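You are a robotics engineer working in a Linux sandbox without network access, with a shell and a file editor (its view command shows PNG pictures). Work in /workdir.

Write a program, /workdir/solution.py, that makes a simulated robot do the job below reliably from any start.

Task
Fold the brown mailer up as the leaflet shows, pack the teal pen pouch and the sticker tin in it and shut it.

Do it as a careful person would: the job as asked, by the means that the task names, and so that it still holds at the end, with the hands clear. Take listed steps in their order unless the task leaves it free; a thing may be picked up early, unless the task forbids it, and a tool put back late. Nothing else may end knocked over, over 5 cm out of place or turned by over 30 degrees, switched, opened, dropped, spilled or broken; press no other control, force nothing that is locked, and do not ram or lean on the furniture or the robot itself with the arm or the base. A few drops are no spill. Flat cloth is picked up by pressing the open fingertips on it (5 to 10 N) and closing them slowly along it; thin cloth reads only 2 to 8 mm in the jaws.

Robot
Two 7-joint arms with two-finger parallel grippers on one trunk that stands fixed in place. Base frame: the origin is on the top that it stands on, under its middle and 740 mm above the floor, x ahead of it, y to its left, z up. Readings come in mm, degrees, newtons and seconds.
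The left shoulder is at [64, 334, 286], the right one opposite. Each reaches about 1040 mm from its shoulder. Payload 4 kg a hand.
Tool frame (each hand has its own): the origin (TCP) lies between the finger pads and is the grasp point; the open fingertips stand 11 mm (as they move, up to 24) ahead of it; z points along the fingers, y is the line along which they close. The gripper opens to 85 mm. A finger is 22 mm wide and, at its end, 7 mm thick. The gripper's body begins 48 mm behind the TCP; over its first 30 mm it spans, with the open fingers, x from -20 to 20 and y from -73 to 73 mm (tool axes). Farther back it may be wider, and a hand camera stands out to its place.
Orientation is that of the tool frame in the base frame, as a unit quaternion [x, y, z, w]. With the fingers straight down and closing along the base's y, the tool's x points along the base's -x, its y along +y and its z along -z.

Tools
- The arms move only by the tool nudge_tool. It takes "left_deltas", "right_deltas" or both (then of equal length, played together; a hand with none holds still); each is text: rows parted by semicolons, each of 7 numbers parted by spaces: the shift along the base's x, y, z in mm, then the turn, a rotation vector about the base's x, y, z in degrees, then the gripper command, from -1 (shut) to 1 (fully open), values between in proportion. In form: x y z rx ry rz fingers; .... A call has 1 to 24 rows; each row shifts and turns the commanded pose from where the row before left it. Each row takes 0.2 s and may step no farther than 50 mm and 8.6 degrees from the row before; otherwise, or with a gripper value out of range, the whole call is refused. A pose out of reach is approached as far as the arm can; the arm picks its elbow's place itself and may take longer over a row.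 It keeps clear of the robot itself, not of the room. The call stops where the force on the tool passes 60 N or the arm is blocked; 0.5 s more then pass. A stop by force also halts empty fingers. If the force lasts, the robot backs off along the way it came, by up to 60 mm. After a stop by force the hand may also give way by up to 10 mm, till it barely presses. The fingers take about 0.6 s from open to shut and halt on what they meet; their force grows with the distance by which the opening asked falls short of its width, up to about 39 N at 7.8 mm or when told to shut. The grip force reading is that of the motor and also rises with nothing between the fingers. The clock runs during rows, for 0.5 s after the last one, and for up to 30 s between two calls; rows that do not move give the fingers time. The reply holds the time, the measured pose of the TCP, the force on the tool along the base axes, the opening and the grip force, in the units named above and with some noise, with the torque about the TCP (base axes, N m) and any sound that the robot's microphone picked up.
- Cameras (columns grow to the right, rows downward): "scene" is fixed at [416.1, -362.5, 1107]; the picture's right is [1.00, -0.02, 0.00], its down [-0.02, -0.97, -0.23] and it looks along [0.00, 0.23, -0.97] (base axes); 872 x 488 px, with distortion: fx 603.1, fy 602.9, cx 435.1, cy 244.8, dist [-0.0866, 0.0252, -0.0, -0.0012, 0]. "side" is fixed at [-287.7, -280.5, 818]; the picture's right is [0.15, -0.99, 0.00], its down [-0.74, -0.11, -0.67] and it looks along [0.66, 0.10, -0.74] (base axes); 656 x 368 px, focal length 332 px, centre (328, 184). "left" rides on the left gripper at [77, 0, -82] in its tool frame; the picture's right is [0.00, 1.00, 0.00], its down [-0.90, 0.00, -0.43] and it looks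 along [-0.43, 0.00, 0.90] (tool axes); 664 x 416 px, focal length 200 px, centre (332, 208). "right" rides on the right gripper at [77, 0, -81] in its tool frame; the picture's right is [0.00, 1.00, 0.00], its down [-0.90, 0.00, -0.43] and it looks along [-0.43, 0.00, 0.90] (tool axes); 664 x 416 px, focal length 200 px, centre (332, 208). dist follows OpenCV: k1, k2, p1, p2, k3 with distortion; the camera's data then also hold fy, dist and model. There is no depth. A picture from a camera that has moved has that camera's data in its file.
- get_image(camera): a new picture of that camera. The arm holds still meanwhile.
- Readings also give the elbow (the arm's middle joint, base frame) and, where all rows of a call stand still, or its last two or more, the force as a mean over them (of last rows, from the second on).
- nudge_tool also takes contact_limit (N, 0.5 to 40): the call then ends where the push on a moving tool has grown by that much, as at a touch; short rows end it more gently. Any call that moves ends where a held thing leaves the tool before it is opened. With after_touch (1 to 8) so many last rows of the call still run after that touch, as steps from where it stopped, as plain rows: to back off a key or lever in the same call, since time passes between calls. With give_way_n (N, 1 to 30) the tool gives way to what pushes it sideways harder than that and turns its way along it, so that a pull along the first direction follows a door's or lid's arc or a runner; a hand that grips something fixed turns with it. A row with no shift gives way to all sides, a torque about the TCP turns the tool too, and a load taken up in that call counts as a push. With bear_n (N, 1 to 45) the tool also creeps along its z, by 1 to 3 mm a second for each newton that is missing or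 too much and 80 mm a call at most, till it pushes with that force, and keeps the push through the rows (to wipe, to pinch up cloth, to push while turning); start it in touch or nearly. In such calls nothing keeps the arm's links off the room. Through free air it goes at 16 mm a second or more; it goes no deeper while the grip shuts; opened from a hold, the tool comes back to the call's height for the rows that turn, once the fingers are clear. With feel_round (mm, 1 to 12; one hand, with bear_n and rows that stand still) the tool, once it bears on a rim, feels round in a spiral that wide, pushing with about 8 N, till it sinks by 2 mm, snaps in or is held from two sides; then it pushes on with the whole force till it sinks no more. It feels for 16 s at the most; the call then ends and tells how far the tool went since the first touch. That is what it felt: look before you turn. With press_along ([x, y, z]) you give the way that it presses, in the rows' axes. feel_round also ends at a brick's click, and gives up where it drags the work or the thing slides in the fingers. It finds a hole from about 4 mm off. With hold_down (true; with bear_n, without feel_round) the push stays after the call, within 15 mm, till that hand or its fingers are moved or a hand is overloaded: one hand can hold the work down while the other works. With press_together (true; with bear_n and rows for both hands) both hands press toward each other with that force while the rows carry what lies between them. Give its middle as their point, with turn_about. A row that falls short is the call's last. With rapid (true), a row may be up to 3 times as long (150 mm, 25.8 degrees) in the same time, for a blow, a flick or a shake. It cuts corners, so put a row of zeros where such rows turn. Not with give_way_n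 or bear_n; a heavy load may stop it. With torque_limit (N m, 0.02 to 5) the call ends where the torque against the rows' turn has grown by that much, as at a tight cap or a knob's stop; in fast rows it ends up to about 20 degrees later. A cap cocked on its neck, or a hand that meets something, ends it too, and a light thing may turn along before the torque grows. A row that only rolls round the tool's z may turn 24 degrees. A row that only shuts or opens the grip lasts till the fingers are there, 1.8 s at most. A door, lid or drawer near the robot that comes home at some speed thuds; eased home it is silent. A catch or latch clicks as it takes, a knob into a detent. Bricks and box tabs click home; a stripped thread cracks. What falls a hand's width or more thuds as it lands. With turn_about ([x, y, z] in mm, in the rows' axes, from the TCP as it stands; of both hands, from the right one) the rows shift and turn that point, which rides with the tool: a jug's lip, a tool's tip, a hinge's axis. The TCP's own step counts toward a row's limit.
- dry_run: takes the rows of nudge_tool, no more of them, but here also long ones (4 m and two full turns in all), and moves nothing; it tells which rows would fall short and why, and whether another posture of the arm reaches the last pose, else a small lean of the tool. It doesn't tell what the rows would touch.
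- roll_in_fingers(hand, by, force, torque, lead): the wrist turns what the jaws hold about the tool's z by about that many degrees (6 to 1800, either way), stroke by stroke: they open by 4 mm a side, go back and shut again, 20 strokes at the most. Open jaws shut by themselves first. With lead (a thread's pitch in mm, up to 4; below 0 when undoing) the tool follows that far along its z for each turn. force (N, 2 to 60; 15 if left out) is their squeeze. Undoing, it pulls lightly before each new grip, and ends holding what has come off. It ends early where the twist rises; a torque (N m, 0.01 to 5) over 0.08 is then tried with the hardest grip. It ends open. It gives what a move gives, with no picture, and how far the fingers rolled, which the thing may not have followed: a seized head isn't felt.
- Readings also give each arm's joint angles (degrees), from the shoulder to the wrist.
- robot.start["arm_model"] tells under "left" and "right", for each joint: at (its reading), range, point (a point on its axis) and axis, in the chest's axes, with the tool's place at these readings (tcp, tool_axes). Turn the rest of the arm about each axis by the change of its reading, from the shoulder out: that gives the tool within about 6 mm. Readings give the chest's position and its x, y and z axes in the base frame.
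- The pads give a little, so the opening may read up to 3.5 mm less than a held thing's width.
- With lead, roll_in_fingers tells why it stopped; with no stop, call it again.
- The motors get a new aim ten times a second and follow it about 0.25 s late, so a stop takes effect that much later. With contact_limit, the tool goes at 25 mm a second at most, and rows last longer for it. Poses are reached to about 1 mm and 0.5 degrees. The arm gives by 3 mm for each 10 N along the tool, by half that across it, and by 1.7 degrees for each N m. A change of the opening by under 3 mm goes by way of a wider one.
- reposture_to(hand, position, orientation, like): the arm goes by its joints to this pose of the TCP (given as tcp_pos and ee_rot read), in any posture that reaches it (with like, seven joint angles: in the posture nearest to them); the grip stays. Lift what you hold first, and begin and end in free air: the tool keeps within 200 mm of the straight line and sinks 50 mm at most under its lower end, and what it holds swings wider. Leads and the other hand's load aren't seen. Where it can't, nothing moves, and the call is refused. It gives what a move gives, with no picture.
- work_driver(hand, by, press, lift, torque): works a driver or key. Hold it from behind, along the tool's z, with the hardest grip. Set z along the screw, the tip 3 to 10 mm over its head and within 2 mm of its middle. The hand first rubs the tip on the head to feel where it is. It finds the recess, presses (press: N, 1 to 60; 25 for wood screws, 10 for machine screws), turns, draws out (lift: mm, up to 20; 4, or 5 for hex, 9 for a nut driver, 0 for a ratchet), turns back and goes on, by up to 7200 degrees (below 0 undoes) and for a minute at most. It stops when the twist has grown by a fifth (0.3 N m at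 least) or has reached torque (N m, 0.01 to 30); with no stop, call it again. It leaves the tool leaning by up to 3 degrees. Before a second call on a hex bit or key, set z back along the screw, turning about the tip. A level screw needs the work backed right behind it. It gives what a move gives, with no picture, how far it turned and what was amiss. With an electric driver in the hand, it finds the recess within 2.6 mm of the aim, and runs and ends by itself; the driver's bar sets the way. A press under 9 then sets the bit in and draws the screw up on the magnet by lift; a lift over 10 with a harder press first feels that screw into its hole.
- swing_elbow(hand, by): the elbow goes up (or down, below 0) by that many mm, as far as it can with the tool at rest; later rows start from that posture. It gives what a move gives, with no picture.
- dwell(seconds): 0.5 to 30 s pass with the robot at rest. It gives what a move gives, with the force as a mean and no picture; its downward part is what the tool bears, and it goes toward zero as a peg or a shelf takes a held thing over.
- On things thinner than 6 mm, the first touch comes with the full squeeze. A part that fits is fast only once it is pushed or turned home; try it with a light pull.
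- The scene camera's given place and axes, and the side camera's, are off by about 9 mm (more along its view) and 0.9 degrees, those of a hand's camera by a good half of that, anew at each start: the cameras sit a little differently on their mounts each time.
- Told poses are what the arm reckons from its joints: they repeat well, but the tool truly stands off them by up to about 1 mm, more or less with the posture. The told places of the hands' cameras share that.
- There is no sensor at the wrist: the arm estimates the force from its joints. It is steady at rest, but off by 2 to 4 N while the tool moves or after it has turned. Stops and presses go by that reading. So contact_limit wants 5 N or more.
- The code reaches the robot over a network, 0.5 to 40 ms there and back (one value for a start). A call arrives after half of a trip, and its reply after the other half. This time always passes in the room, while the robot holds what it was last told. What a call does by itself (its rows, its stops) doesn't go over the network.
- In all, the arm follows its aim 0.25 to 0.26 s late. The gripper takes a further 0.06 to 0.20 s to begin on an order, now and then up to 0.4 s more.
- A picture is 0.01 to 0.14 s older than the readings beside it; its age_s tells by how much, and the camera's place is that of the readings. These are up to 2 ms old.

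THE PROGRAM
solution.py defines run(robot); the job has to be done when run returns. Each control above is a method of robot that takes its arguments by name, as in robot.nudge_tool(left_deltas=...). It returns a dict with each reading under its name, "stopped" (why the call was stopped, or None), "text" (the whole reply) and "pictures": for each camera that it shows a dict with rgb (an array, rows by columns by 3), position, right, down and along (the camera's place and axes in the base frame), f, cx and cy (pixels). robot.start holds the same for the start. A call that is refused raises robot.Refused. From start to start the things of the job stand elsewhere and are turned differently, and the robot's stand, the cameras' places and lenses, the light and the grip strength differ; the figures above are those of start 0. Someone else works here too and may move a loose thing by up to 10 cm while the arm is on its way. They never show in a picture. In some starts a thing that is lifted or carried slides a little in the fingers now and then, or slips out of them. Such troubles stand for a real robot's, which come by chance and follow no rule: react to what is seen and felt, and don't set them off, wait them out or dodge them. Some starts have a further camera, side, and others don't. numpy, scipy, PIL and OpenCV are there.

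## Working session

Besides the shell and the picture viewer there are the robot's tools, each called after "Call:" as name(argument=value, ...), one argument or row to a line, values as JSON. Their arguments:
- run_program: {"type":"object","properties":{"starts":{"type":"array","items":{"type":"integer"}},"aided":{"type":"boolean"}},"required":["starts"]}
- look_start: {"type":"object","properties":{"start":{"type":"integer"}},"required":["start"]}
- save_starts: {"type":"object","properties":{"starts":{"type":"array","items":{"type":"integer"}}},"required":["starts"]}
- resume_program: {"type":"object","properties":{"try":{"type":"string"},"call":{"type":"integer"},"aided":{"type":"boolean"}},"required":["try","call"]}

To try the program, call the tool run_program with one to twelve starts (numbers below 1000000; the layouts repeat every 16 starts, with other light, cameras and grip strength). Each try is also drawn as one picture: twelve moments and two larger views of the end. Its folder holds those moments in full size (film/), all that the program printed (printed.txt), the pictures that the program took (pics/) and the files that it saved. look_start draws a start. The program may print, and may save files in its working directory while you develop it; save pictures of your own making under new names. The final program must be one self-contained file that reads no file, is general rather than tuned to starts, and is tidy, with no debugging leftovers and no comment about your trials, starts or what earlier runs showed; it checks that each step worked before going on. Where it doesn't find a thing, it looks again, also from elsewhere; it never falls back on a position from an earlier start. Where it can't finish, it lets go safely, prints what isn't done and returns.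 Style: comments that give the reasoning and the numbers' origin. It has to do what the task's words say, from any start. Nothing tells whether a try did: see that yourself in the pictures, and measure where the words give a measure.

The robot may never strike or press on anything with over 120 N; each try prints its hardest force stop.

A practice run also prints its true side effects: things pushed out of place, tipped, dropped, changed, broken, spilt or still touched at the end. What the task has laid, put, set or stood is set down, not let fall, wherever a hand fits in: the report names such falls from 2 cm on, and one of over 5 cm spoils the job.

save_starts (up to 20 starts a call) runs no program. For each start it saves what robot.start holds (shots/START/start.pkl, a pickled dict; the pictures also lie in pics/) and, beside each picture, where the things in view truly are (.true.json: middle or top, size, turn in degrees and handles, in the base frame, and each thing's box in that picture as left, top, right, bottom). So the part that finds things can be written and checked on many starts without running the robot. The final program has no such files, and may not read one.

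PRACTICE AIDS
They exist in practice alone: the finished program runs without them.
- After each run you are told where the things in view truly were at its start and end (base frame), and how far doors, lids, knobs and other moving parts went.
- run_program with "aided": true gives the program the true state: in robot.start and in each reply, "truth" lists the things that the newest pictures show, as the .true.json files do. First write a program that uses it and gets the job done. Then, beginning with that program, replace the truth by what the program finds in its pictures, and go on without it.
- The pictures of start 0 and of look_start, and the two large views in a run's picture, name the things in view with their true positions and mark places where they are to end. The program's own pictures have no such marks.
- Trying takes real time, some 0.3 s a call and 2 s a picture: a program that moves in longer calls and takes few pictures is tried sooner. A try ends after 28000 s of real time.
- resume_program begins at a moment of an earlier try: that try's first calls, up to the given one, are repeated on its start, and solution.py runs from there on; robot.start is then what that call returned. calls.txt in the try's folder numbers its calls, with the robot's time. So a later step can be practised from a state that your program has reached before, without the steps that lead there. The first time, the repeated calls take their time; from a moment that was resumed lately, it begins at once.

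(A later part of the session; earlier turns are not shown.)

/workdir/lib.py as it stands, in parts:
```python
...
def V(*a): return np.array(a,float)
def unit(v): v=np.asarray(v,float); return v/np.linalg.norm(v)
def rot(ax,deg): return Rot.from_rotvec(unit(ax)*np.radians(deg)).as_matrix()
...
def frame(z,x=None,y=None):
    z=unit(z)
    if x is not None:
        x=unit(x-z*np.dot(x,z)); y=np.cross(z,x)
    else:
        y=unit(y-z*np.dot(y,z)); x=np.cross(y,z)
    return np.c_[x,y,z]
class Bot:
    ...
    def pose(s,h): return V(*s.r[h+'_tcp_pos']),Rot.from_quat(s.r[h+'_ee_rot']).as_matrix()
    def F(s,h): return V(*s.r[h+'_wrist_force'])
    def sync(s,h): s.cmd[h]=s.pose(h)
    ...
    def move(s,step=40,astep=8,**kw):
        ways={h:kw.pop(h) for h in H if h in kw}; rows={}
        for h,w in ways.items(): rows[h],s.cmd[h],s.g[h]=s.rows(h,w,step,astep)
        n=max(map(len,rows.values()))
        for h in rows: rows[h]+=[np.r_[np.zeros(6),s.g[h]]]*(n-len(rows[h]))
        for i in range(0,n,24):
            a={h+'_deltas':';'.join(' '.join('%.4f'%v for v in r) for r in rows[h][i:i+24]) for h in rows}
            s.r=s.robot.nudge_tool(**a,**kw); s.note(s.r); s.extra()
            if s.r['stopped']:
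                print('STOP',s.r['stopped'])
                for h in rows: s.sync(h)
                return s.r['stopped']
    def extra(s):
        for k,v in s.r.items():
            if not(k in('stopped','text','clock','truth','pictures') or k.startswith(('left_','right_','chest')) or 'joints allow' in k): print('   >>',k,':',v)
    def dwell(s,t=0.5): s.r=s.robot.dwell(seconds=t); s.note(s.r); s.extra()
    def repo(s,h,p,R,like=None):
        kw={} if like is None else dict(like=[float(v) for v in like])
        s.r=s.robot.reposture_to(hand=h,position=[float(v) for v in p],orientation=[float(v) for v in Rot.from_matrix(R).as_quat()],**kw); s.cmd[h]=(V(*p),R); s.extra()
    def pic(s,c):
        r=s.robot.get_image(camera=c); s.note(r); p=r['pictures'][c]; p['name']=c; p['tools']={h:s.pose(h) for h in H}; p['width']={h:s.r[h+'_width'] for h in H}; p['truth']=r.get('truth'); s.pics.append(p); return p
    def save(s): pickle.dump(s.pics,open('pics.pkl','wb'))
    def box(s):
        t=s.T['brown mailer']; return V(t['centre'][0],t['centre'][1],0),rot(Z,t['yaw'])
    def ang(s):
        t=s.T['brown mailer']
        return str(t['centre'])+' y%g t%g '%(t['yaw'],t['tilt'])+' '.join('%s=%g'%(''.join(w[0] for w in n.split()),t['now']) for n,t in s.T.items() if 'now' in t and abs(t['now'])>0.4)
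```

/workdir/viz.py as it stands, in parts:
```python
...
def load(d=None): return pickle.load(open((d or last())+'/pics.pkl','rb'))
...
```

View /workdir/v/m.png

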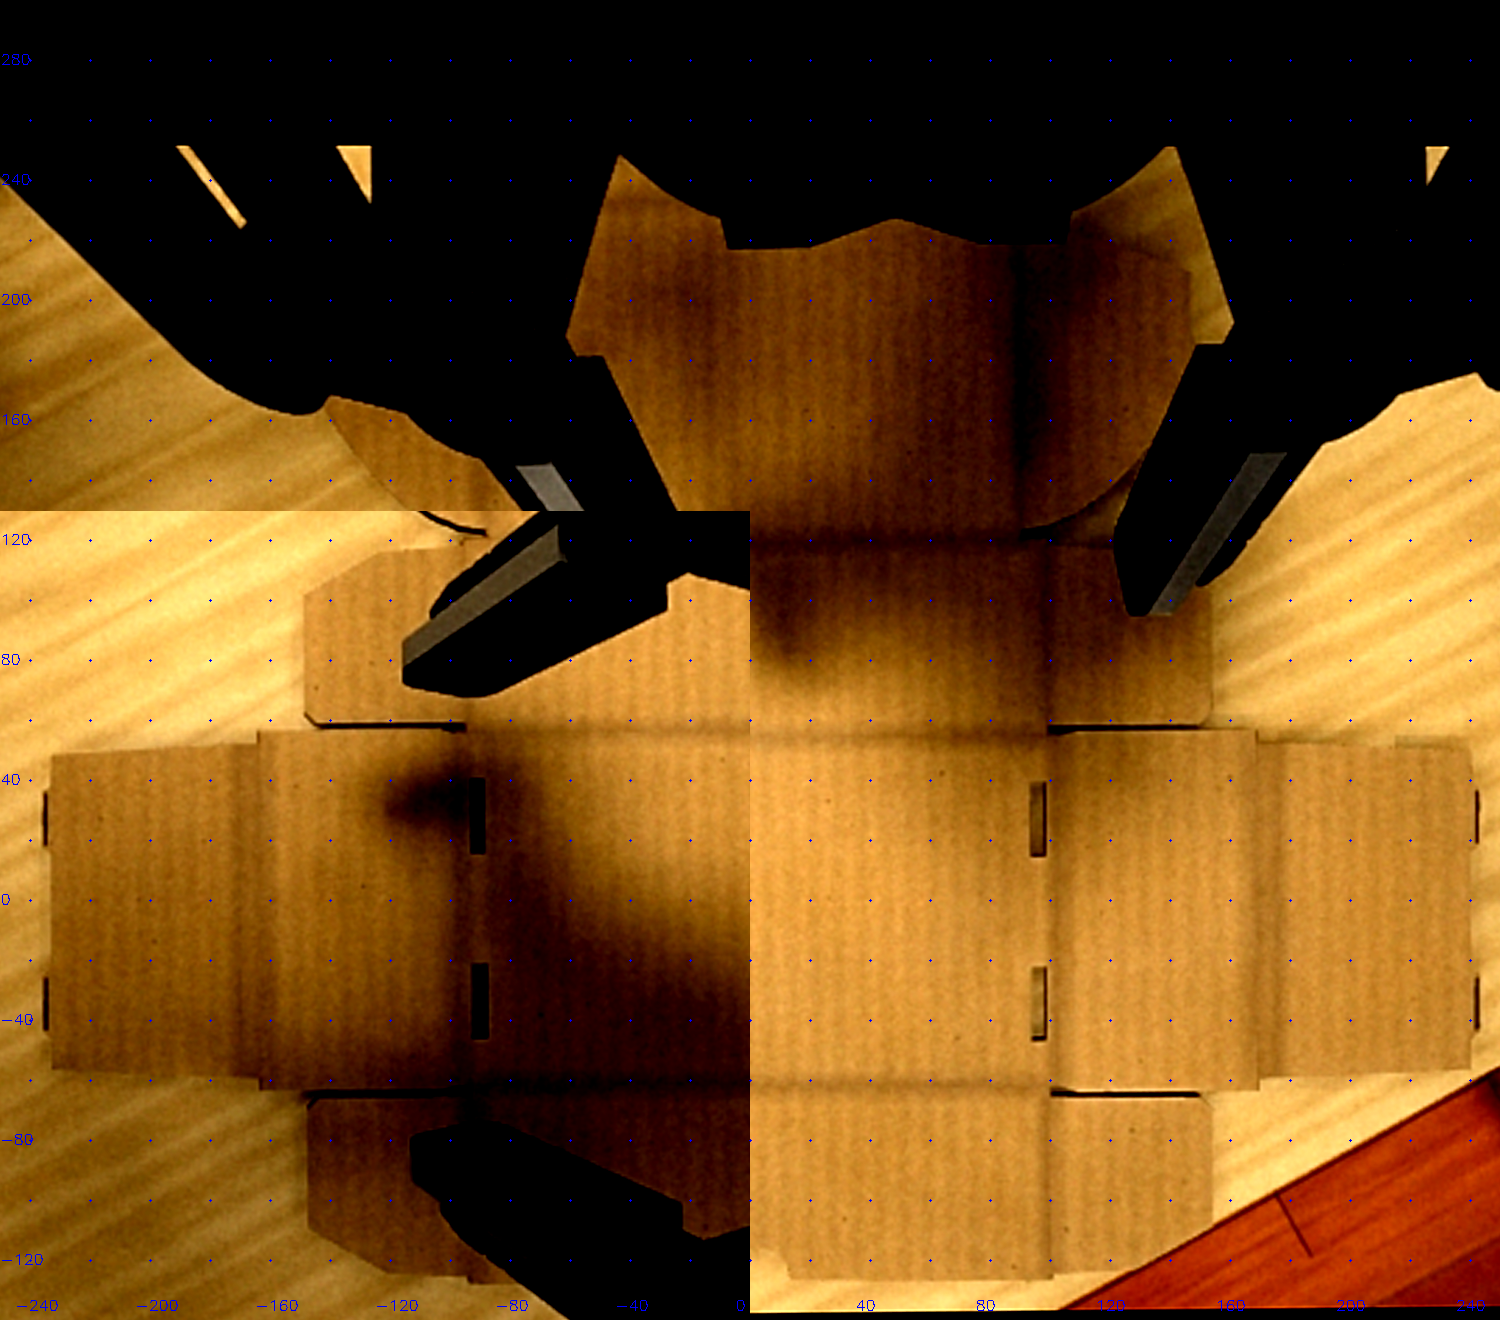

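```bash
cd /workdir; cat > kin.py <<'E'
from lib import *
def rodr(a,t):
    K=np.array([[0,-a[2],a[1]],[a[2],0,-a[0]],[-a[1],a[0],0]]); return np.eye(3)+np.sin(t)*K+(1-np.cos(t))*K@K
class Kin:
    def __init__(s,m,chest=V(0,0,285.8)):
        s.q0=V(*m['at']); s.lim=np.array(m['range']); s.pt=np.array(m['point'])+chest; s.ax=np.array([unit(a) for a in m['axis']])
        s.tcp=V(*m['tcp'])+chest; s.R0=Rot.from_matrix(np.array(m['tool_axes']).T).as_matrix()
    def fk(s,q):
        R=np.eye(3); t=np.zeros(3); P=[];A=[]
        for i in range(7):
            P.append(R@s.pt[i]+t); A.append(R@s.ax[i])
            S=rodr(s.ax[i],np.radians(q[i]-s.q0[i])); t=t+R@(s.pt[i]-S@s.pt[i]); R=R@S
        return R@s.tcp+t,R@s.R0,np.array(P),np.array(A)
    def ik(s,p,R,q,it=60,gain=0.3):
        q=np.array(q,float); mid=s.lim.mean(1); half=np.ptp(s.lim,axis=1)/2
        for k in range(it):
            t,S,P,A=s.fk(q)
            e=np.r_[(p-t)/300,Rot.from_matrix(R@S.T).as_rotvec()]
            J=np.r_[np.cross(A,t-P).T/300,A.T]
            Ji=J.T@np.linalg.inv(J@J.T+1e-3*np.eye(6))
            g=-((q-mid)/half)**7*gain*(k<it-4)
            d=Ji@e+g-Ji@(J@g); d*=min(1,0.3/max(1e-9,abs(d).max()))
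            q=np.clip(q+np.degrees(d),s.lim[:,0],s.lim[:,1])
        t,S,P,A=s.fk(q)
        err=np.linalg.norm(p-t)+np.degrees(Rot.from_matrix(R@S.T).magnitude())
        return q,err
    def margin(s,q): return np.minimum(q-s.lim[:,0],s.lim[:,1]-q).min()
    def seed(s,h,p):
        a=np.degrees(np.arctan2(*(p-s.pt[0])[1::-1])); return V(-a if h=='left' else a,20,0,90,0,70,0)
    def best(s,h,p,R):
        out=[]
        for q7 in (-120,0,120):
            q=s.seed(h,p); q[6]=q7; q,e=s.ik(p,R,q); out.append((s.margin(q)-100*(e>1),tuple(q)))
        m,q=max(out); return V(*q),m
M=pickle.load(open('/workdir/shots/0/start.pkl','rb'))['arm_model']
K={h:Kin(M[h]) for h in H}
def goto(b,h,p,R):
    q,m=K[h].best(h,p,R); b.repo(h,p,R,q); return m
E
python3 - <<'E'
import re
s=open('/workdir/lib.py').read()
s=s.replace("""            if s.r['stopped']:
                print('STOP',s.r['stopped'])
                for h in rows: s.sync(h)
                return s.r['stopped']""","""            why=s.r['stopped'] or next((k for k in s.r if 'out of reach' in k),None)
            if why:
                print('STOP',why)
                for h in rows: s.sync(h)
                return why""")
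open('/workdir/lib.py','w').write(s)
E
python3 -c "
from kin import *
for s in (3,9,14):
    d=pickle.load(open(f'shots/{s}/start.pkl','rb'))
    for h in H: print(K[h].fk(d[h+'_joint angles'])[0]-d[h+'_tcp_pos'], np.degrees((Rot.from_matrix(K[h].fk(d[h+'_joint angles'])[1])*Rot.from_quat(d[h+'_ee_rot']).inv()).magnitude()))
print(K['left'].fk(np.zeros(7))); print(K['right'].fk(np.zeros(7)))
"
cat > solution.py <<'E'
import sys; sys.path.insert(0,'/workdir')
from kin import *
def run(robot):
    b=Bot(robot)
    b.move(left=[(V(400,250,330),)])
    R=frame(-Z,x=X); p=V(330,-100,200)
    print(goto(b,'right',p,R))
    L=frame(V(0,-0.903,0.43)*0+V(0,-0.9,-0.43),x=Z)
    L=frame(V(-0.43,-0.9,-0.3),x=-X*-1*-1)
    L=frame(V(0.43,-0.9,-0.0),x=X)
    cam=V(330,70,250); q=cam-L@V(77,0,-82)
    print(goto(b,'left',q+V(0,30,0),L)); b.move(left=[(q,L)]); b.dwell()
    b.move(right=[(p,R,-1)]); b.dwell(); b.pic('left')
    for g in (-1,-0.3,0.4,1):
        b.move(right=[(p,rot(Z,-90)@R,g)]); b.dwell(); b.pic('left'); print(b.r['right_width'])
    b.move(right=[(p-V(0,0,90),R,-1)]); b.dwell(); b.pic('left')
    b.save()
    b.move(right=[(V(300,-100,150),R,-1)])
    def dry(tag,h,d):
        r=robot.dry_run(**{h+'_deltas':'%g %g %g 0 0 0 %g'%(*d,b.g[h])}); print(tag,r['text'][:150])
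    for xr,xl,tilt in [(X,X,0),(-Y,Y,0),(X,X,20),(-Y,Y,20),(-Y,Y,35),(X,X,35),(Y,-Y,35)]:
        goto(b,'left',V(300,130,150),frame(rot(X,-tilt)@-Z,x=xl)); goto(b,'right',V(300,-70,150),frame(rot(X,tilt)@-Z,x=xr))
        for g in (1,-1):
            b.move(left=[(None,None,g)],right=[(None,None,g)])
            dry((xr,tilt,g),'left',(0,-200,0))
    goto(b,'right',V(350,-350,250),frame(-Z,x=X))
    for z in (50,200):
        goto(b,'left',V(250,0,z),frame(-Z,x=X)); dry('pole','left',(-250,0,0))
    goto(b,'left',V(250,100,100),frame(-Z,x=X))
    goto(b,'left',V(0,150,60),frame(-Z,x=X)); dry('pole side','left',(0,-150,0))
E
```

```text
[-0.2  0.1  0.6] 0.09027296648514012
[ 0.2 -0.2  0.3] 0.025756678364577214
[ 0.1 -0.  -0. ] 0.07244963759765542
[ 0.6 -0.3  0.3] 0.1453415011714146
[ 0.  -0.3 -0.4] 0.032444786683187496
[-0.9  0.   0.4] 0.02711058249616162
(array([  60. ,  328.7, 1330.4]), array([[-1., -0., -0.],
       [ 0., -1.,  0.],
       [-0.,  0.,  1.]]), array([[  60. ,  330. ,  157.5],
       [  60. ,  335.4,  285.8],
       [  60. ,  341.7,  496.2],
       [  60. ,  335.3,  706.6],
       [  60. ,  329. ,  915. ],
       [  60. ,  328.8, 1020.9],
       [  60. ,  328.7, 1188.3]]), array([[ 0.,  0., -1.],
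       [ 0.,  1.,  0.],
       [ 0., -0.,  1.],
       [-0.,  1.,  0.],
       [-0., -0.,  1.],
       [ 0.,  1.,  0.],
       [-0.,  0.,  1.]]))
(array([  60. , -328.7, 1330.5]), array([[-1.,  0.,  0.],
       [-0., -1., -0.],
       [ 0., -0.,  1.]]), array([[  60. , -330. ,  157.5],
       [  60. , -335.4,  285.8],
       [  60. , -341.8,  496.2],
       [  60. , -335.3,  706.6],
       [  60.1, -329. ,  915.1],
       [  60. , -328.8, 1021. ],
       [  60.1, -328.7, 1188.5]]), array([[ 0.,  0.,  1.],
       [-0.,  1.,  0.],
       [-0., -0., -1.],
       [-0.,  1.,  0.],
       [-0.,  0., -1.],
       [-0.,  1.,  0.],
       [-0.,  0., -1.]]))
```

Call:
run_program(
  starts=[4],
  aided=true,
)

```text
start 4: the program crashed; ended at 12 s after 3 calls; force stops 0; side effects: none; picture: runs/005_start4/film.png
truly, at the start (base frame, mm): brown mailer middle [227.0, -31.0, 2.0], turned 73.0 degrees; teal pen pouch middle [267.0, -419.0, 11.0], turned 74.0 degrees; brown mailer inside top [223.0, -30.0, 3.0], turned 73.0 degrees; sticker tin middle [101.0, 224.0, 9.0], turned -22.0 degrees; brown mailer right front ear middle [345.0, 58.0, 2.0], turned to -0.0 degrees (shut 90.0, open 0.0); brown mailer right wall top middle [275.0, 127.0, 2.0], turned to 0.0 degrees (shut 90.0, open 0.0); brown mailer right inner wall middle [285.0, 159.0, 2.0], turned to 0.0 degrees (shut 90.0, open 0.0); brown mailer right outer wall middle [265.0, 93.0, 2.0], turned to -0.0 degrees (shut 90.0, open 0.0); brown mailer front wall middle [311.0, -57.0, 2.0], turned to 0.0 degrees (shut 90.0, open 0.0); brown mailer left front ear middle [275.0, -171.0, 2.0], turned to -0.0 degrees (shut 90.0, open 0.0); brown mailer right back ear middle [179.0, 109.0,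 2.0], turned to 0.0 degrees (shut 90.0, open 0.0); brown mailer left inner wall middle [170.0, -222.0, 2.0], turned to 0.0 degrees (shut 90.0, open 0.0); brown mailer left wall top middle [179.0, -189.0, 2.0], turned to 0.0 degrees (shut 90.0, open 0.0); brown mailer left outer wall middle [190.0, -156.0, 2.0], turned to -0.0 degrees (shut 90.0, open 0.0)
truly, at the end (base frame, mm): brown mailer middle [227.0, -31.0, 2.0], turned 73.0 degrees; teal pen pouch middle [267.0, -419.0, 11.0], turned 74.0 degrees; brown mailer inside top [223.0, -30.0, 3.0], turned 73.0 degrees; sticker tin middle [101.0, 224.0, 9.0], turned -22.0 degrees; brown mailer front wall middle [311.0, -57.0, 2.0], turned to 0.0 degrees (shut 90.0, open 0.0); brown mailer left front ear middle [275.0, -171.0, 2.0], turned to -0.0 degrees (shut 90.0, open 0.0); brown mailer left outer wall middle [190.0, -156.0, 2.0], turned to -0.0 degrees (shut 90.0, open 0.0); brown mailer right front ear middle [345.0, 58.0, 2.0], turned to -0.0 degrees (shut 90.0, open 0.0); brown mailer left wall top middle [179.0, -189.0, 2.0], turned to 0.0 degrees (shut 90.0, open 0.0); brown mailer left inner wall middle [170.0, -222.0, 2.0], turned to 0.0 degrees (shut 90.0, open 0.0); brown mailer right outer wall middle [265.0, 93.0, 2.0], turned to -0.0 degrees (shut 90.0, open 0.0); brown mailer back wall middle [143.0, -6.0, 2.0], turned to -0.0 degrees (shut 90.0, open 0.0); brown mailer left back ear middle [110.0, -121.0, 2.0], turned to 0.0 degrees (shut 90.0, open 0.0); brown mailer right wall top middle [275.0, 127.0, 2.0], turned to 0.0 degrees (shut 90.0, open 0.0); brown mailer right back ear middle [179.0, 109.0, 2.0], turned to 0.0 degrees (shut 90.0, open 0.0); brown mailer right inner wall middle [285.0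, 159.0, 2.0], turned to 0.0 degrees (shut 90.0, open 0.0)
truly, parts that move: brown mailer right front ear turns from 90 (shut) to 0 (open) degrees: -0 at the start, -0 to -0 on the way, -0 at the end; brown mailer right wall top turns from 90 (shut) to 0 (open) degrees: 0 at the start, 0 to 0 on the way, 0 at the end; brown mailer right inner wall turns from 90 (shut) to 0 (open) degrees: 0 at the start, 0 to 0 on the way, 0 at the end; brown mailer right outer wall turns from 90 (shut) to 0 (open) degrees: -0 at the start, -0 to -0 on the way, -0 at the end; brown mailer front wall turns from 90 (shut) to 0 (open) degrees: 0 at the start, 0 to 0 on the way, 0 at the end; brown mailer left front ear turns from 90 (shut) to 0 (open) degrees: -0 at the start, -0 to -0 on the way, -0 at the end; brown mailer right back ear turns from 90 (shut) to 0 (open) degrees: 0 at the start, 0 to 0 on the way, 0 at the end; brown mailer left inner wall turns from 90 (shut) to 0 (open) degrees: 0 at the start, 0 to 0 on the way, 0 at the end
33.21304416379415
Traceback (most recent call last):
  File "solution.py", line 12, in run
    print(goto(b,'left',q+V(0,30,0),L)); b.move(left=[(q,L)]); b.dwell()
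          ~~~~^^^^^^^^^^^^^^^^^^^^^^^^
  File "/workdir/kin.py", line 38, in goto
    q,m=K[h].best(h,p,R); b.repo(h,p,R,q); return m
                          ~~~~~~^^^^^^^^^
  File "/workdir/lib.py", line 55, in repo
    s.r=s.robot.reposture_to(hand=h,position=[float(v) for v in p],orientation=[float(v) for v in Rot.from_matrix(R).as_quat()],**kw); s.cmd[h]=(V(*p),R); s.extra()
        ~~~~~~~~~~~~~~~~~~~~^^^^^^^^^^^^^^^^^^^^^^^^^^^^^^^^^^^^^^^^^^^^^^^^^^^^^^^^^^^^^^^^^^^^^^^^^^^^^^^^^^^^^^^^^^^^^^^^^^^^^^^^^
Refused: it found no way there; nothing moved
```

```bash
cd /workdir; python3 - <<'E'
s=open('/workdir/kin.py').read()
s=s.replace("""    q,m=K[h].best(h,p,R); b.repo(h,p,R,q); return m""","""    q,m=K[h].best(h,p,R)
    try: b.repo(h,p,R,q)
    except b.robot.Refused as e: print('REFUSED',h,p,q,m,e); return None
    return m""")
open('/workdir/kin.py','w').write(s)
s=open('/workdir/solution.py').read()
s=s.replace("p=V(330,-100,200)","p=V(330,-200,200)").replace("cam=V(330,70,250)","cam=V(330,-10,250)").replace("print(goto(b,'left',q+V(0,30,0),L)); b.move(left=[(q,L)])","print(K['left'].best('left',q,L)); goto(b,'left',V(300,100,250),frame(-Z,x=X)); goto(b,'left',q+V(0,30,0),L); b.move(left=[(q,L)])").replace("V(0.43,-0.9,-0.0)","V(0.43,-0.9,-0.45)")
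open('/workdir/solution.py','w').write(s)
E
```

```text
(no output)
```

Call:
run_program(
  starts=[4],
  aided=true,
)

```text
start 4: the program ran to its end; ended at 164 s after 75 calls; force stops 1, the hardest at 60 N; side effects: none; picture: runs/006_start4/film.png
truly, at the start (base frame, mm): brown mailer middle [227.0, -31.0, 2.0], turned 73.0 degrees; teal pen pouch middle [267.0, -419.0, 11.0], turned 74.0 degrees; brown mailer inside top [223.0, -30.0, 3.0], turned 73.0 degrees; sticker tin middle [101.0, 224.0, 9.0], turned -22.0 degrees; brown mailer right front ear middle [345.0, 58.0, 2.0], turned to -0.0 degrees (shut 90.0, open 0.0); brown mailer right wall top middle [275.0, 127.0, 2.0], turned to 0.0 degrees (shut 90.0, open 0.0); brown mailer right inner wall middle [285.0, 159.0, 2.0], turned to 0.0 degrees (shut 90.0, open 0.0); brown mailer right outer wall middle [265.0, 93.0, 2.0], turned to -0.0 degrees (shut 90.0, open 0.0); brown mailer front wall middle [311.0, -57.0, 2.0], turned to 0.0 degrees (shut 90.0, open 0.0); brown mailer left front ear middle [275.0, -171.0, 2.0], turned to -0.0 degrees (shut 90.0, open 0.0); brown mailer right back ear middle [179.0, 109.0, 2.0], turned to 0.0 degrees (shut 90.0, open 0.0); brown mailer left inner wall middle [170.0, -222.0, 2.0], turned to 0.0 degrees (shut 90.0, open 0.0); brown mailer left wall top middle [179.0, -189.0, 2.0], turned to 0.0 degrees (shut 90.0, open 0.0); brown mailer left outer wall middle [190.0, -156.0, 2.0], turned to -0.0 degrees (shut 90.0, open 0.0)
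truly, at the end (base frame, mm): brown mailer middle [227.0, -31.0, 2.0], turned 73.0 degrees; teal pen pouch middle [267.0, -419.0, 11.0], turned 74.0 degrees; brown mailer inside top [223.0, -30.0, 3.0], turned 73.0 degrees; sticker tin middle [101.0, 224.0, 9.0], turned -22.0 degrees; brown mailer right outer wall middle [265.0, 93.0, 2.0], turned to -0.0 degrees (shut 90.0, open 0.0); brown mailer right wall top middle [275.0, 127.0, 2.0], turned to 0.0 degrees (shut 90.0, open 0.0); brown mailer right inner wall middle [285.0, 159.0, 2.0], turned to 0.0 degrees (shut 90.0, open 0.0); brown mailer right back ear middle [179.0, 109.0, 2.0], turned to 0.0 degrees (shut 90.0, open 0.0); brown mailer right front ear middle [345.0, 58.0, 2.0], turned to -0.0 degrees (shut 90.0, open 0.0); brown mailer back wall middle [143.0, -6.0, 2.0], turned to -0.0 degrees (shut 90.0, open 0.0); brown mailer right lid wing middle [92.0, 125.0, 2.0], turned to 0.0 degrees (shut 90.0, open 0.0); brown mailer front wall middle [311.0, -57.0, 2.0], turned to 0.0 degrees (shut 90.0, open 0.0); brown mailer lid middle [60.0, 19.0, 2.0], turned to -0.0 degrees (shut 90.0, open 0.0); brown mailer left back ear middle [110.0, -121.0, 2.0], turned to 0.0 degrees (shut 90.0, open 0.0); brown mailer left outer wall middle [190.0, -156.0, 2.0], turned to -0.0 degrees (shut 90.0, open 0.0); brown mailer left front ear middle [275.0, -171.0, 2.0], turned to -0.0 degrees (shut 90.0, open 0.0)
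truly, parts that move: brown mailer right front ear turns from 90 (shut) to 0 (open) degrees: -0 at the start, -0 to -0 on the way, -0 at the end; brown mailer right wall top turns from 90 (shut) to 0 (open) degrees: 0 at the start, 0 to 0 on the way, 0 at the end; brown mailer right inner wall turns from 90 (shut) to 0 (open) degrees: 0 at the start, 0 to 0 on the way, 0 at the end; brown mailer right outer wall turns from 90 (shut) to 0 (open) degrees: -0 at the start, -0 to -0 on the way, -0 at the end; brown mailer front wall turns from 90 (shut) to 0 (open) degrees: 0 at the start, 0 to 0 on the way, 0 at the end; brown mailer left front ear turns from 90 (shut) to 0 (open) degrees: -0 at the start, -0 to -0 on the way, -0 at the end; brown mailer right back ear turns from 90 (shut) to 0 (open) degrees: 0 at the start, 0 to 0 on the way, 0 at the end; brown mailer left inner wall turns from 90 (shut) to 0 (open) degrees: 0 at the start, 0 to 0 on the way, 0 at the end
   >> stops so far : 3, the hardest at 60 N
   >> stopped (left hand) : the arm was blocked (forearm on something outside); the commanded pose is now the measured one
   >> hardest press of base, trunk or arm so far : 61 N
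   >> stops so far : 3, the hardest at 60 N
   >> hardest press of base, trunk or arm so far : 61 N
   >> stops so far : 3, the hardest at 60 N
(array([-0., -1., -0.]), 35, 1) every row is in reach
   >> hardest press of base, trunk or arm so far : 61 N
   >> stops so far : 3, the hardest at 60 N
(array([-0., -1., -0.]), 35, -1) every row is in reach
   >> the left forearm leant on something, up to 7 N : 
   >> hardest press of base, trunk or arm so far : 61 N
   >> stops so far : 3, the hardest at 60 N
   >> hardest press of base, trunk or arm so far : 61 N
   >> stops so far : 3, the hardest at 60 N
   >> hardest press of base, trunk or arm so far : 61 N
   >> stops so far : 3, the hardest at 60 N
(array([1., 0., 0.]), 35, 1) every row is in reach
   >> hardest press of base, trunk or arm so far : 61 N
   >> stops so far : 3, the hardest at 60 N
(array([1., 0., 0.]), 35, -1) every row is in reach
   >> hardest press of base, trunk or arm so far : 61 N
   >> stops so far : 3, the hardest at 60 N
   >> hardest press of base, trunk or arm so far : 61 N
   >> stops so far : 3, the hardest at 60 N
   >> hardest press of base, trunk or arm so far : 61 N
   >> stops so far : 3, the hardest at 60 N
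(array([0., 1., 0.]), 35, 1) every row is in reach
   >> hardest press of base, trunk or arm so far : 61 N
   >> stops so far : 3, the hardest at 60 N
(array([0., 1., 0.]), 35, -1) every row is in reach
   >> hardest press of base, trunk or arm so far : 61 N
   >> stops so far : 3, the hardest at 60 N
   >> hardest press of base, trunk or arm so far : 61 N
   >> stops so far : 3, the hardest at 60 N
pole left hand would fall short: row 1 (row 1: the arm would meet the robot's body; short by 65.0 mm and 0.0 degrees; no clear posture reaches the last pos
   >> hardest press of base, trunk or arm so far : 61 N
   >> stops so far : 3, the hardest at 60 N
pole left hand would fall short: row 1 (row 1: the arm would meet the robot's body; short by 27.0 mm and 0.0 degrees; no clear posture reaches the last pos
   >> hardest press of base, trunk or arm so far : 61 N
   >> stops so far : 3, the hardest at 60 N
REFUSED left [  0. 150.  60.] [111.4  18.9   4.2 145.   -8.2   9.6 -99.3] -100.0 it found no way there; nothing moved
pole side every row is in reach
```

```bash
cd /workdir; sed -i "s/or 'joints allow' in k)/or 'joints allow' in k or 'so far' in k)/" lib.py; grep -v 'so far' runs/006_start4/printed.txt | head -30; python3 viz.py all 3 1
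```

```text
24.521048115233967
(array([  96.1,   40.7,   54.6,  145. , -154.2,   75.6,   68.6]), np.float64(-100.0))
REFUSED left [291.4 -74.5 202.7] [  80.    33.3   36.7  145.  -157.1   76.3   83.6] -100.0 it found no way there; nothing moved
   >> left hand out of reach, approached as far as the arm can : row 8 (row 8: joint 4 at its end (1 is at the shoulder); short by 10.0 mm and 3.0 degrees)
STOP left hand out of reach, approached as far as the arm can
0.0
30.1
60.1
84.9
   >> stopped in row 3 (left hand) : the force on the tool passed its limit at 60 N (the readings are from after the stop) (hand on the other arm); the commanded pose is now the measured one
STOP stopped in row 3 (left hand): the force on the tool passed its limit at 60 N (the readings are from after the stop) (hand on the other arm); the commanded pose is now the measured one
(array([1., 0., 0.]), 0, 1) left hand would fall short: row 1 (row 1: the arm would meet the other arm; short by 100.0 mm and 0.0 degrees; no clear posture reaches the last pose 
(array([1., 0., 0.]), 0, -1) left hand would fall short: row 1 (row 1: the arm would meet the other arm; short by 100.0 mm and 0.0 degrees; no clear posture reaches the last pose 
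(array([-0., -1., -0.]), 0, 1) left hand would fall short: row 1 (row 1: the arm would meet the other arm; short by 95.0 mm and 0.0 degrees; no clear posture reaches the last pose f
(array([-0., -1., -0.]), 0, -1) left hand would fall short: row 1 (row 1: the arm would meet the other arm; short by 95.0 mm and 0.0 degrees; no clear posture reaches the last pose f
(array([1., 0., 0.]), 20, 1) every row is in reach
(array([1., 0., 0.]), 20, -1) every row is in reach
   >> the left forearm leant on something, up to 65 N : 
   >> stopped (left hand) : the arm was blocked (forearm on something outside); the commanded pose is now the measured one
   >> the left forearm leant on something, up to 11 N : 
   >> the left forearm leant on something, up to 17 N : 
(array([-0., -1., -0.]), 20, 1) every row is in reach
(array([-0., -1., -0.]), 20, -1) every row is in reach
   >> the left forearm leant on something, up to 61 N : 
   >> stopped (left hand) : the arm was blocked (forearm on something outside); the commanded pose is now the measured one
(array([-0., -1., -0.]), 35, 1) every row is in reach
(array([-0., -1., -0.]), 35, -1) every row is in reach
   >> the left forearm leant on something, up to 7 N : 
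(array([1., 0., 0.]), 35, 1) every row is in reach
(array([1., 0., 0.]), 35, -1) every row is in reach
```

View /workdir/v/m.png

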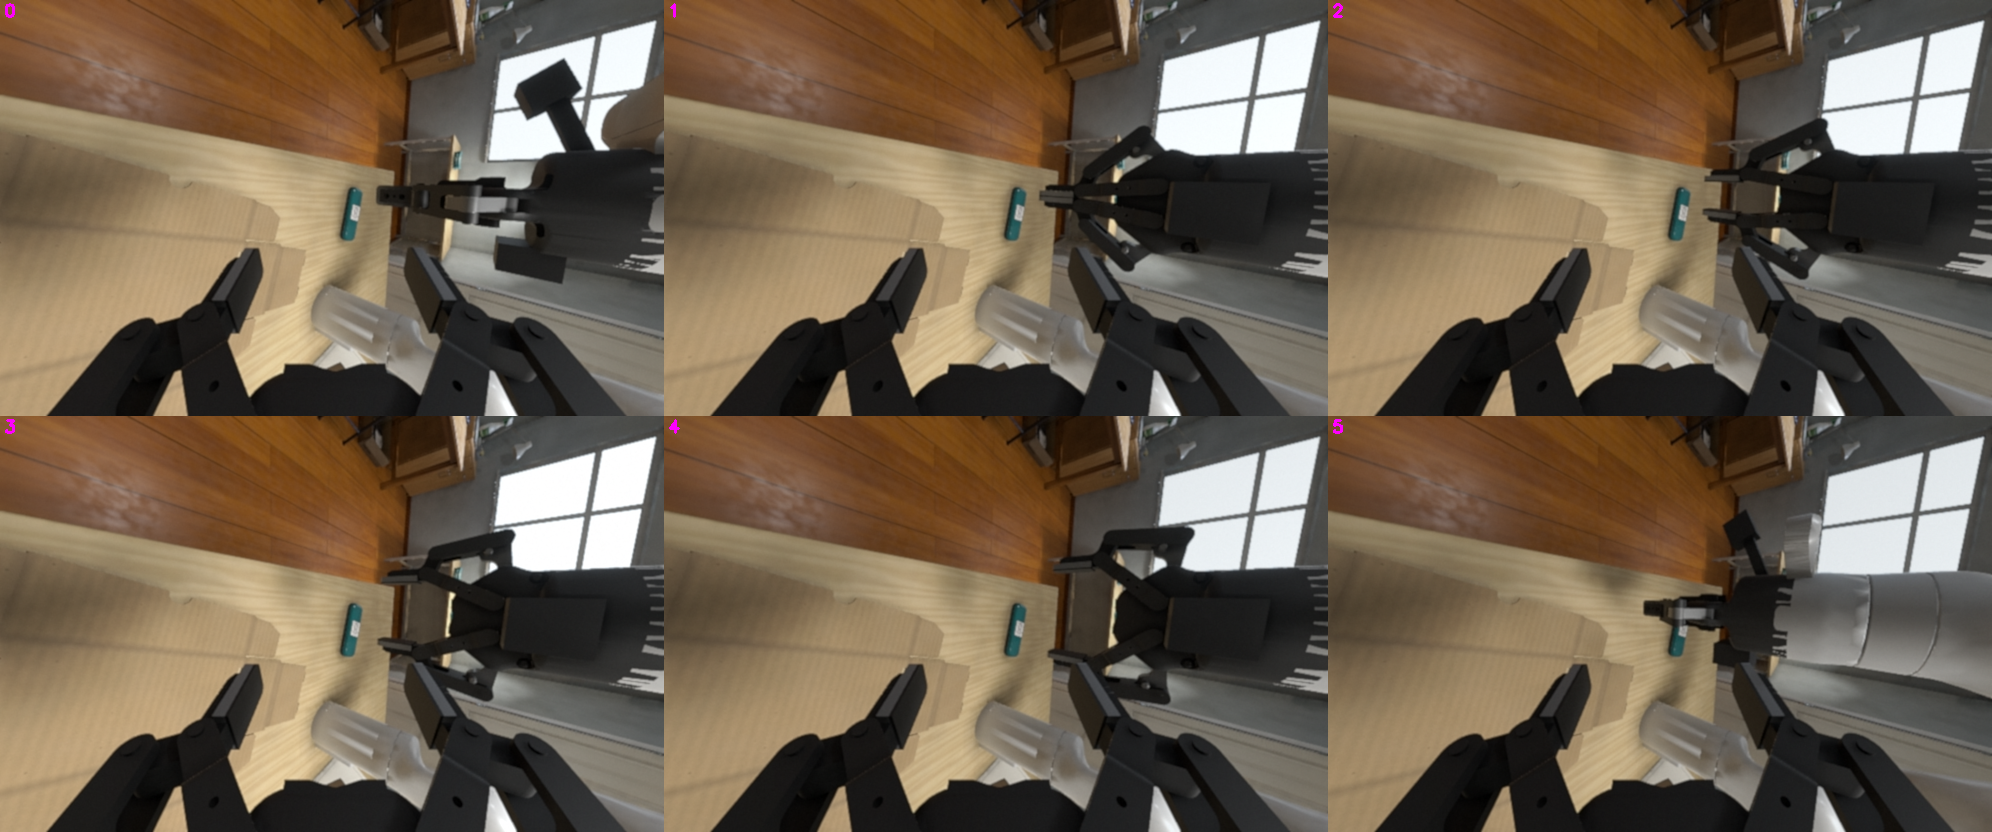

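View /workdir/runs/006_start4/film.png

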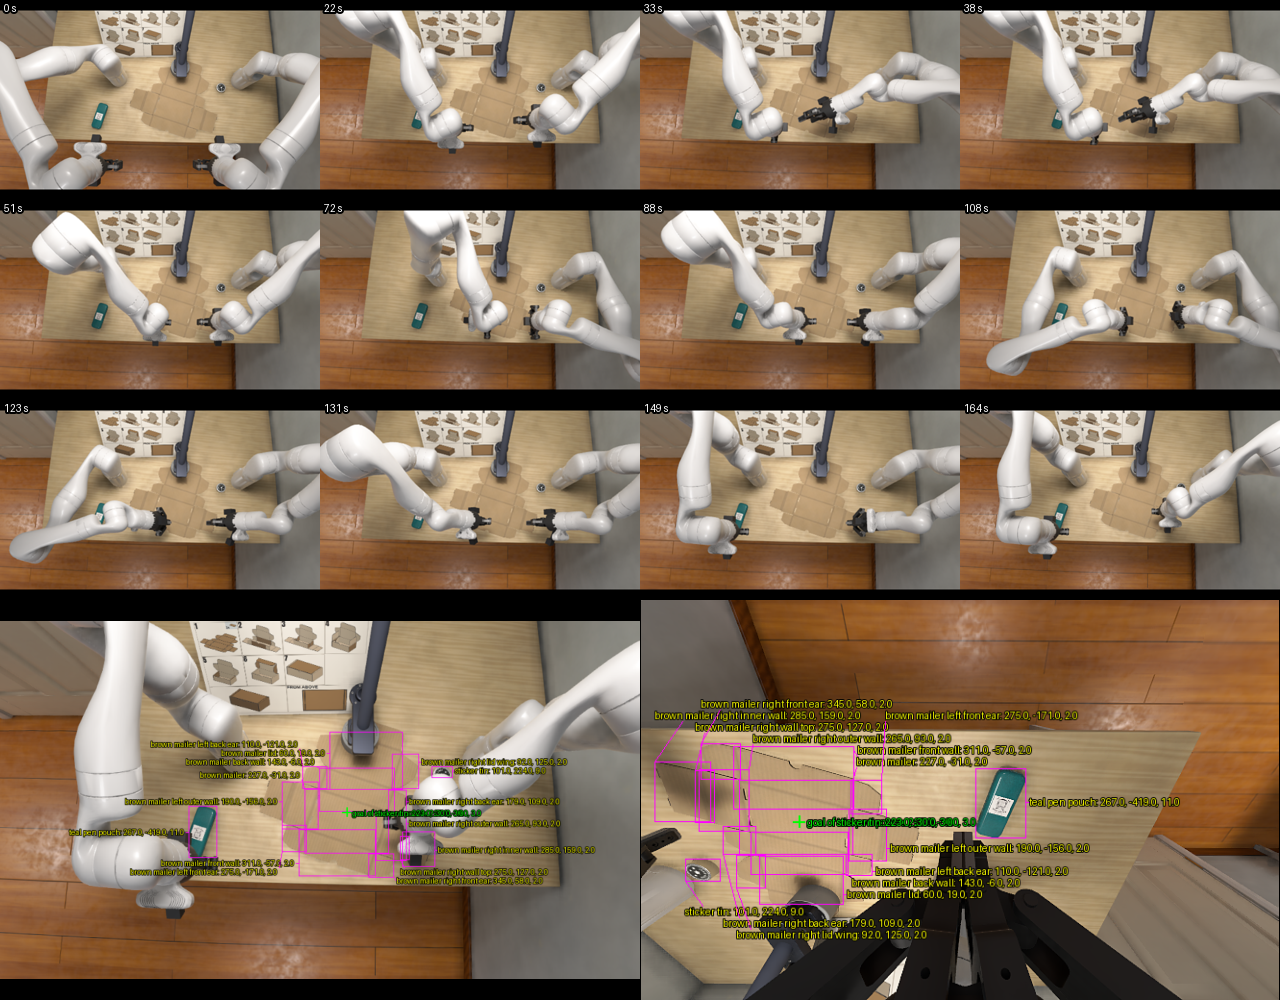

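```bash
cd /workdir
cat > solution.py <<'E'
import sys; sys.path.insert(0,'/workdir')
from kin import *
def run(robot):
    b=Bot(robot); c,B=b.box(); B=rot(Z,-29.2)
    W=lambda u,v,z:c+B@V(u,v,z)
    loc=lambda h:B.T@(b.pose(h)[0]+b.pose(h)[1]@V(0,0,24)-c)
    def st(t): print(t,'L',loc('left'),B.T@b.F('left'),'R',loc('right'),B.T@b.F('right'),b.ang())
    T=lambda P,R,o=V(0,0,24):(P-R@o,R,-1)
    L=frame(V(0.17,-0.3,-1),x=V(1,0.6,0))
    b.move(left=[(V(376,-20,330),)])
    print(goto(b,'left',W(20,60,200),L))
    R=frame(-Z,x=-B[:,1]); o=V(-11,0,24)
    print(goto(b,'right',W(-30,-150,150),R))
    b.move(left=[T(W(20,35,15),L)],right=[T(W(-30,-130,12),R,o)]); b.dwell(); st('above')
    b.move(left=[T(W(20,35,-10),L)],step=2,contact_limit=8); b.dwell(); st('ltouch')
    b.move(left=[(b.cmd['left'][0]-2*Z,)]); b.dwell(); st('press')
    for z in (4,2,1,0,-1,-2):
        b.move(right=[T(W(-30,-130,z),R,o)]); b.dwell(); st(z)
    b.move(right=[T(W(-30,-130,3),R,o)]);b.move(right=[T(W(-30,-124,0.8),R,o)]); b.dwell(); st('z1')
    F0=B.T@b.F('left')
    for v in np.arange(-122,-110,1):
        b.move(right=[T(W(-30,v,0.8),R,o)]); b.dwell(); st(v)
        if abs((B.T@b.F('left')-F0)[1])>2.5: break
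    r=-v-56.6; b.pic('left')
    for a in (5,10,15,20,30,45,60):
        t=np.radians(a); b.move(right=[T(W(-30,-56.6-r*np.cos(t),0.8+r*np.sin(t)-max(0,a-30)),R,o)]); b.dwell(); b.pic('left'); st(a)
    b.move(right=[T(W(-30,-130,25),R,o)]); b.dwell(); b.pic('left'); st('rel')
    b.dwell(5); b.pic('left'); st('rel')
    b.save()
E
```

```text
(no output)
```

Call:
run_program(
  starts=[0],
  aided=true,
)

```text
start 0: the program ran to its end; ended at 90 s after 75 calls; force stops 0; side effects: order box is still touched; picture: runs/007_start0/film.png
truly, at the start (base frame, mm): brown mailer middle [431.0, -230.0, 2.0], turned -29.0 degrees; teal pen pouch middle [18.0, -120.0, 11.0], turned 90.0 degrees; brown mailer inside top [433.0, -227.0, 3.0], turned -29.0 degrees; sticker tin middle [822.0, -46.0, 9.0], turned 119.0 degrees; mailer leaflet middle [440.0, 177.0, 133.0], turned -12.0 degrees; brown mailer left lid wing middle [420.0, -24.0, 2.0], turned to 0.0 degrees (shut 90.0, open 0.0); brown mailer left back ear middle [369.0, -96.0, 2.0], turned to 0.0 degrees (shut 90.0, open 0.0); brown mailer lid middle [516.0, -78.0, 2.0], turned to -0.0 degrees (shut 90.0, open 0.0); brown mailer tuck flap middle [557.0, -6.0, 2.0], turned to -0.0 degrees (shut 90.0, open 0.0); brown mailer left wall top middle [287.0, -150.0, 2.0], turned to 0.0 degrees (shut 90.0, open 0.0); brown mailer left inner wall middle [257.0, -133.0, 2.0], turned to 0.0 degrees (shut 90.0, open 0.0); brown mailer left outer wall middle [317.0, -167.0, 2.0], turned to -0.0 degrees (shut 90.0, open 0.0); brown mailer back wall middle [474.0, -154.0, 2.0], turned to -0.0 degrees (shut 90.0, open 0.0); brown mailer right front ear middle [493.0, -365.0, 2.0], turned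 to -0.0 degrees (shut 90.0, open 0.0); brown mailer front wall middle [388.0, -307.0, 2.0], turned to 0.0 degrees (shut 90.0, open 0.0); brown mailer left front ear middle [284.0, -247.0, 2.0], turned to -0.0 degrees (shut 90.0, open 0.0)
truly, at the end (base frame, mm): brown mailer middle [436.0, -224.0, 2.0], turned -31.0 degrees; teal pen pouch middle [18.0, -120.0, 11.0], turned 90.0 degrees; brown mailer inside top [438.0, -221.0, 3.0], turned -31.0 degrees; sticker tin middle [822.0, -46.0, 9.0], turned 119.0 degrees; brown mailer back wall middle [481.0, -149.0, 2.0], turned to 0.0 degrees (shut 90.0, open 0.0); brown mailer front wall middle [391.0, -300.0, 2.0], turned to 1.0 degrees (shut 90.0, open 0.0); brown mailer left front ear middle [288.0, -237.0, 2.0], turned to 0.0 degrees (shut 90.0, open 0.0); brown mailer right back ear middle [583.0, -211.0, 2.0], turned to 0.0 degrees (shut 90.0, open 0.0); brown mailer right outer wall middle [548.0, -291.0, 2.0], turned to 0.0 degrees (shut 90.0, open 0.0); brown mailer left back ear middle [377.0, -88.0, 2.0], turned to 0.0 degrees (shut 90.0, open 0.0); brown mailer lid middle [525.0, -74.0, 2.0], turned to 0.0 degrees (shut 90.0, open 0.0); brown mailer left outer wall middle [324.0, -158.0, 2.0], turned to 0.0 degrees (shut 90.0, open 0.0); brown mailer right wall top middle [577.0, -309.0, 2.0], turned to -0.0 degrees (shut 90.0, open 0.0); brown mailer right front ear middle [495.0, -360.0, 2.0], turned to 0.0 degrees (shut 90.0, open 0.0); brown mailer right lid wing middle [620.0, -131.0, 2.0], turned to 0.0 degrees (shut 90.0, open 0.0); brown mailer left wall top middle [294.0, -140.0, 2.0], turned to -0.0 degrees (shut 90.0, open 0.0)
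truly, parts that move: brown mailer left lid wing turns from 90 (shut) to 0 (open) degrees: 0 at the start, 0 to 0 on the way, 0 at the end; brown mailer left back ear turns from 90 (shut) to 0 (open) degrees: 0 at the start, 0 to 0 on the way, 0 at the end; brown mailer lid turns from 90 (shut) to 0 (open) degrees: -0 at the start, -0 to -0 on the way, 0 at the end; brown mailer tuck flap turns from 90 (shut) to 0 (open) degrees: -0 at the start, -0 to -0 on the way, -0 at the end; brown mailer left wall top turns from 90 (shut) to 0 (open) degrees: 0 at the start, 0 to 0 on the way, -0 at the end; brown mailer left inner wall turns from 90 (shut) to 0 (open) degrees: 0 at the start, 0 to 0 on the way, 0 at the end; brown mailer left outer wall turns from 90 (shut) to 0 (open) degrees: -0 at the start, -0 to -0 on the way, 0 at the end; brown mailer back wall turns from 90 (shut) to 0 (open) degrees: -0 at the start, -0 to 1 on the way, 0 at the end
35.   4.2] [-1.6 -0.4  3.8] R [ -30.6 -135.5    0.4] [-2.9 -1.8 -3.3] [431.0, -231.0, 2.0] y-29 t0 
-122 L [20.6 34.9  4.2] [-1.6 -0.6  3.8] R [ -29.6 -133.2    0.2] [-2.7 -2.5 -1.2] [431.0, -231.0, 2.0] y-29 t0 
-121 L [20.6 34.9  4.2] [-1.6 -0.4  3.7] R [ -29.9 -132.3    0.5] [-2.6 -0.1 -1.8] [431.0, -231.0, 2.0] y-29 t0 
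-120 L [20.6 34.9  4.2] [-1.6 -0.6  4. ] R [ -30.2 -131.1    0.4] [-1.7 -2.2 -2. ] [431.0, -231.0, 2.0] y-29 t0 
-119 L [20.7 35.   4.1] [-1.4 -0.1  4.1] R [ -30.1 -130.4    0.5] [-3.8 -2.5 -1.4] [431.0, -231.0, 2.0] y-30 t0 
-118 L [20.9 35.4  4. ] [-0.9  0.1  4.1] R [ -30.  -129.6    0.4] [-3.5 -4.7 -2. ] [432.0, -230.0, 2.0] y-30 t0 
-117 L [21.  35.5  4. ] [-0.7  0.6  4.4] R [ -30.2 -128.2    0.6] [-4.6 -3.7 -0.5] [433.0, -229.0, 2.0] y-30 t0 
-116 L [21.  35.5  4. ] [-0.9  0.8  4.1] R [ -30.3 -127.7    0.8] [-4.  -4.9 -0.7] [433.0, -229.0, 2.0] y-30 t0 
-115 L [21.1 35.7  4. ] [-1.   0.7  4.5] R [ -30.3 -127.1    0.8] [-4.7 -3.8 -2. ] [434.0, -228.0, 2.0] y-30 t0 
-114 L [21.1 35.6  4. ] [-0.6  0.7  4.7] R [ -30.3 -125.4    0.7] [-4.7 -4.8 -0.4] [434.0, -227.0, 2.0] y-30 t0 
-113 L [21.1 35.6  4. ] [-0.2  0.9  4.7] R [ -30.1 -124.8    0.8] [-4.9 -3.5  1.1] [435.0, -227.0, 2.0] y-30 t0 
-112 L [21.  35.8  4. ] [-0.2  0.8  4.9] R [ -30.2 -124.1    0.7] [-3.5 -3.1  0. ] [435.0, -226.0, 2.0] y-30 t0 
-111 L [20.8 35.6  4. ] [-0.3  0.7  5.3] R [ -30.6 -122.6    0.8] [-3.6 -5.   0.9] [436.0, -225.0, 2.0] y-31 t0 
5 L [20.9 35.7  4.1] [-0.4  0.9  5.6] R [ -31.  -122.     4.6] [-2.5 -3.9 -2.5] [436.0, -224.0, 2.0] y-31 t0 fw=2.5
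10 L [20.9 36.2  4.3] [-0.6  1.4  5.8] R [ -30.9 -121.4    9.3] [-2.7 -3.6 -2.9] [436.0, -224.0, 2.0] y-31 t1 bw=0.9 fw=3.8
15 L [20.6 35.8  3.9] [-1.2  1.1  5.1] R [ -30.7 -120.2   14.4] [-2.4 -0.2 -0.5] [436.0, -224.0, 2.0] y-31 t0 fw=1
20 L [20.6 35.8  3.9] [-1.2  0.9  5.2] R [ -30.  -118.5   19.2] [-2.2 -0.1 -1.3] [436.0, -224.0, 2.0] y-31 t0 fw=1
30 L [20.6 35.8  3.9] [-1.3  1.   5.1] R [ -30.4 -114.6   27.8] [-2.6 -0.7 -1.3] [436.0, -224.0, 2.0] y-31 t0 fw=1
45 L [20.6 35.8  3.9] [-1.5  1.2  5.2] R [ -30.1 -106.3   24. ] [-2.7  0.1 -2.1] [436.0, -224.0, 2.0] y-31 t0 fw=1
60 L [20.7 35.7  3.9] [-1.5  1.2  5.2] R [-29.6 -95.1  17.2] [-3.6  0.6 -0.8] [436.0, -224.0, 2.0] y-31 t0 fw=1
rel L [20.7 35.7  3.9] [-1.4  1.3  5.4] R [ -30.  -140.6   24.2] [-2.8  0.6 -0.8] [436.0, -224.0, 2.0] y-31 t0 fw=1
rel L [20.6 35.7  3.9] [-1.4  1.1  5.5] R [ -30.  -140.5   24.1] [-1.4 -0.6 -1.4] [436.0, -224.0, 2.0] y-31 t0 fw=1
```

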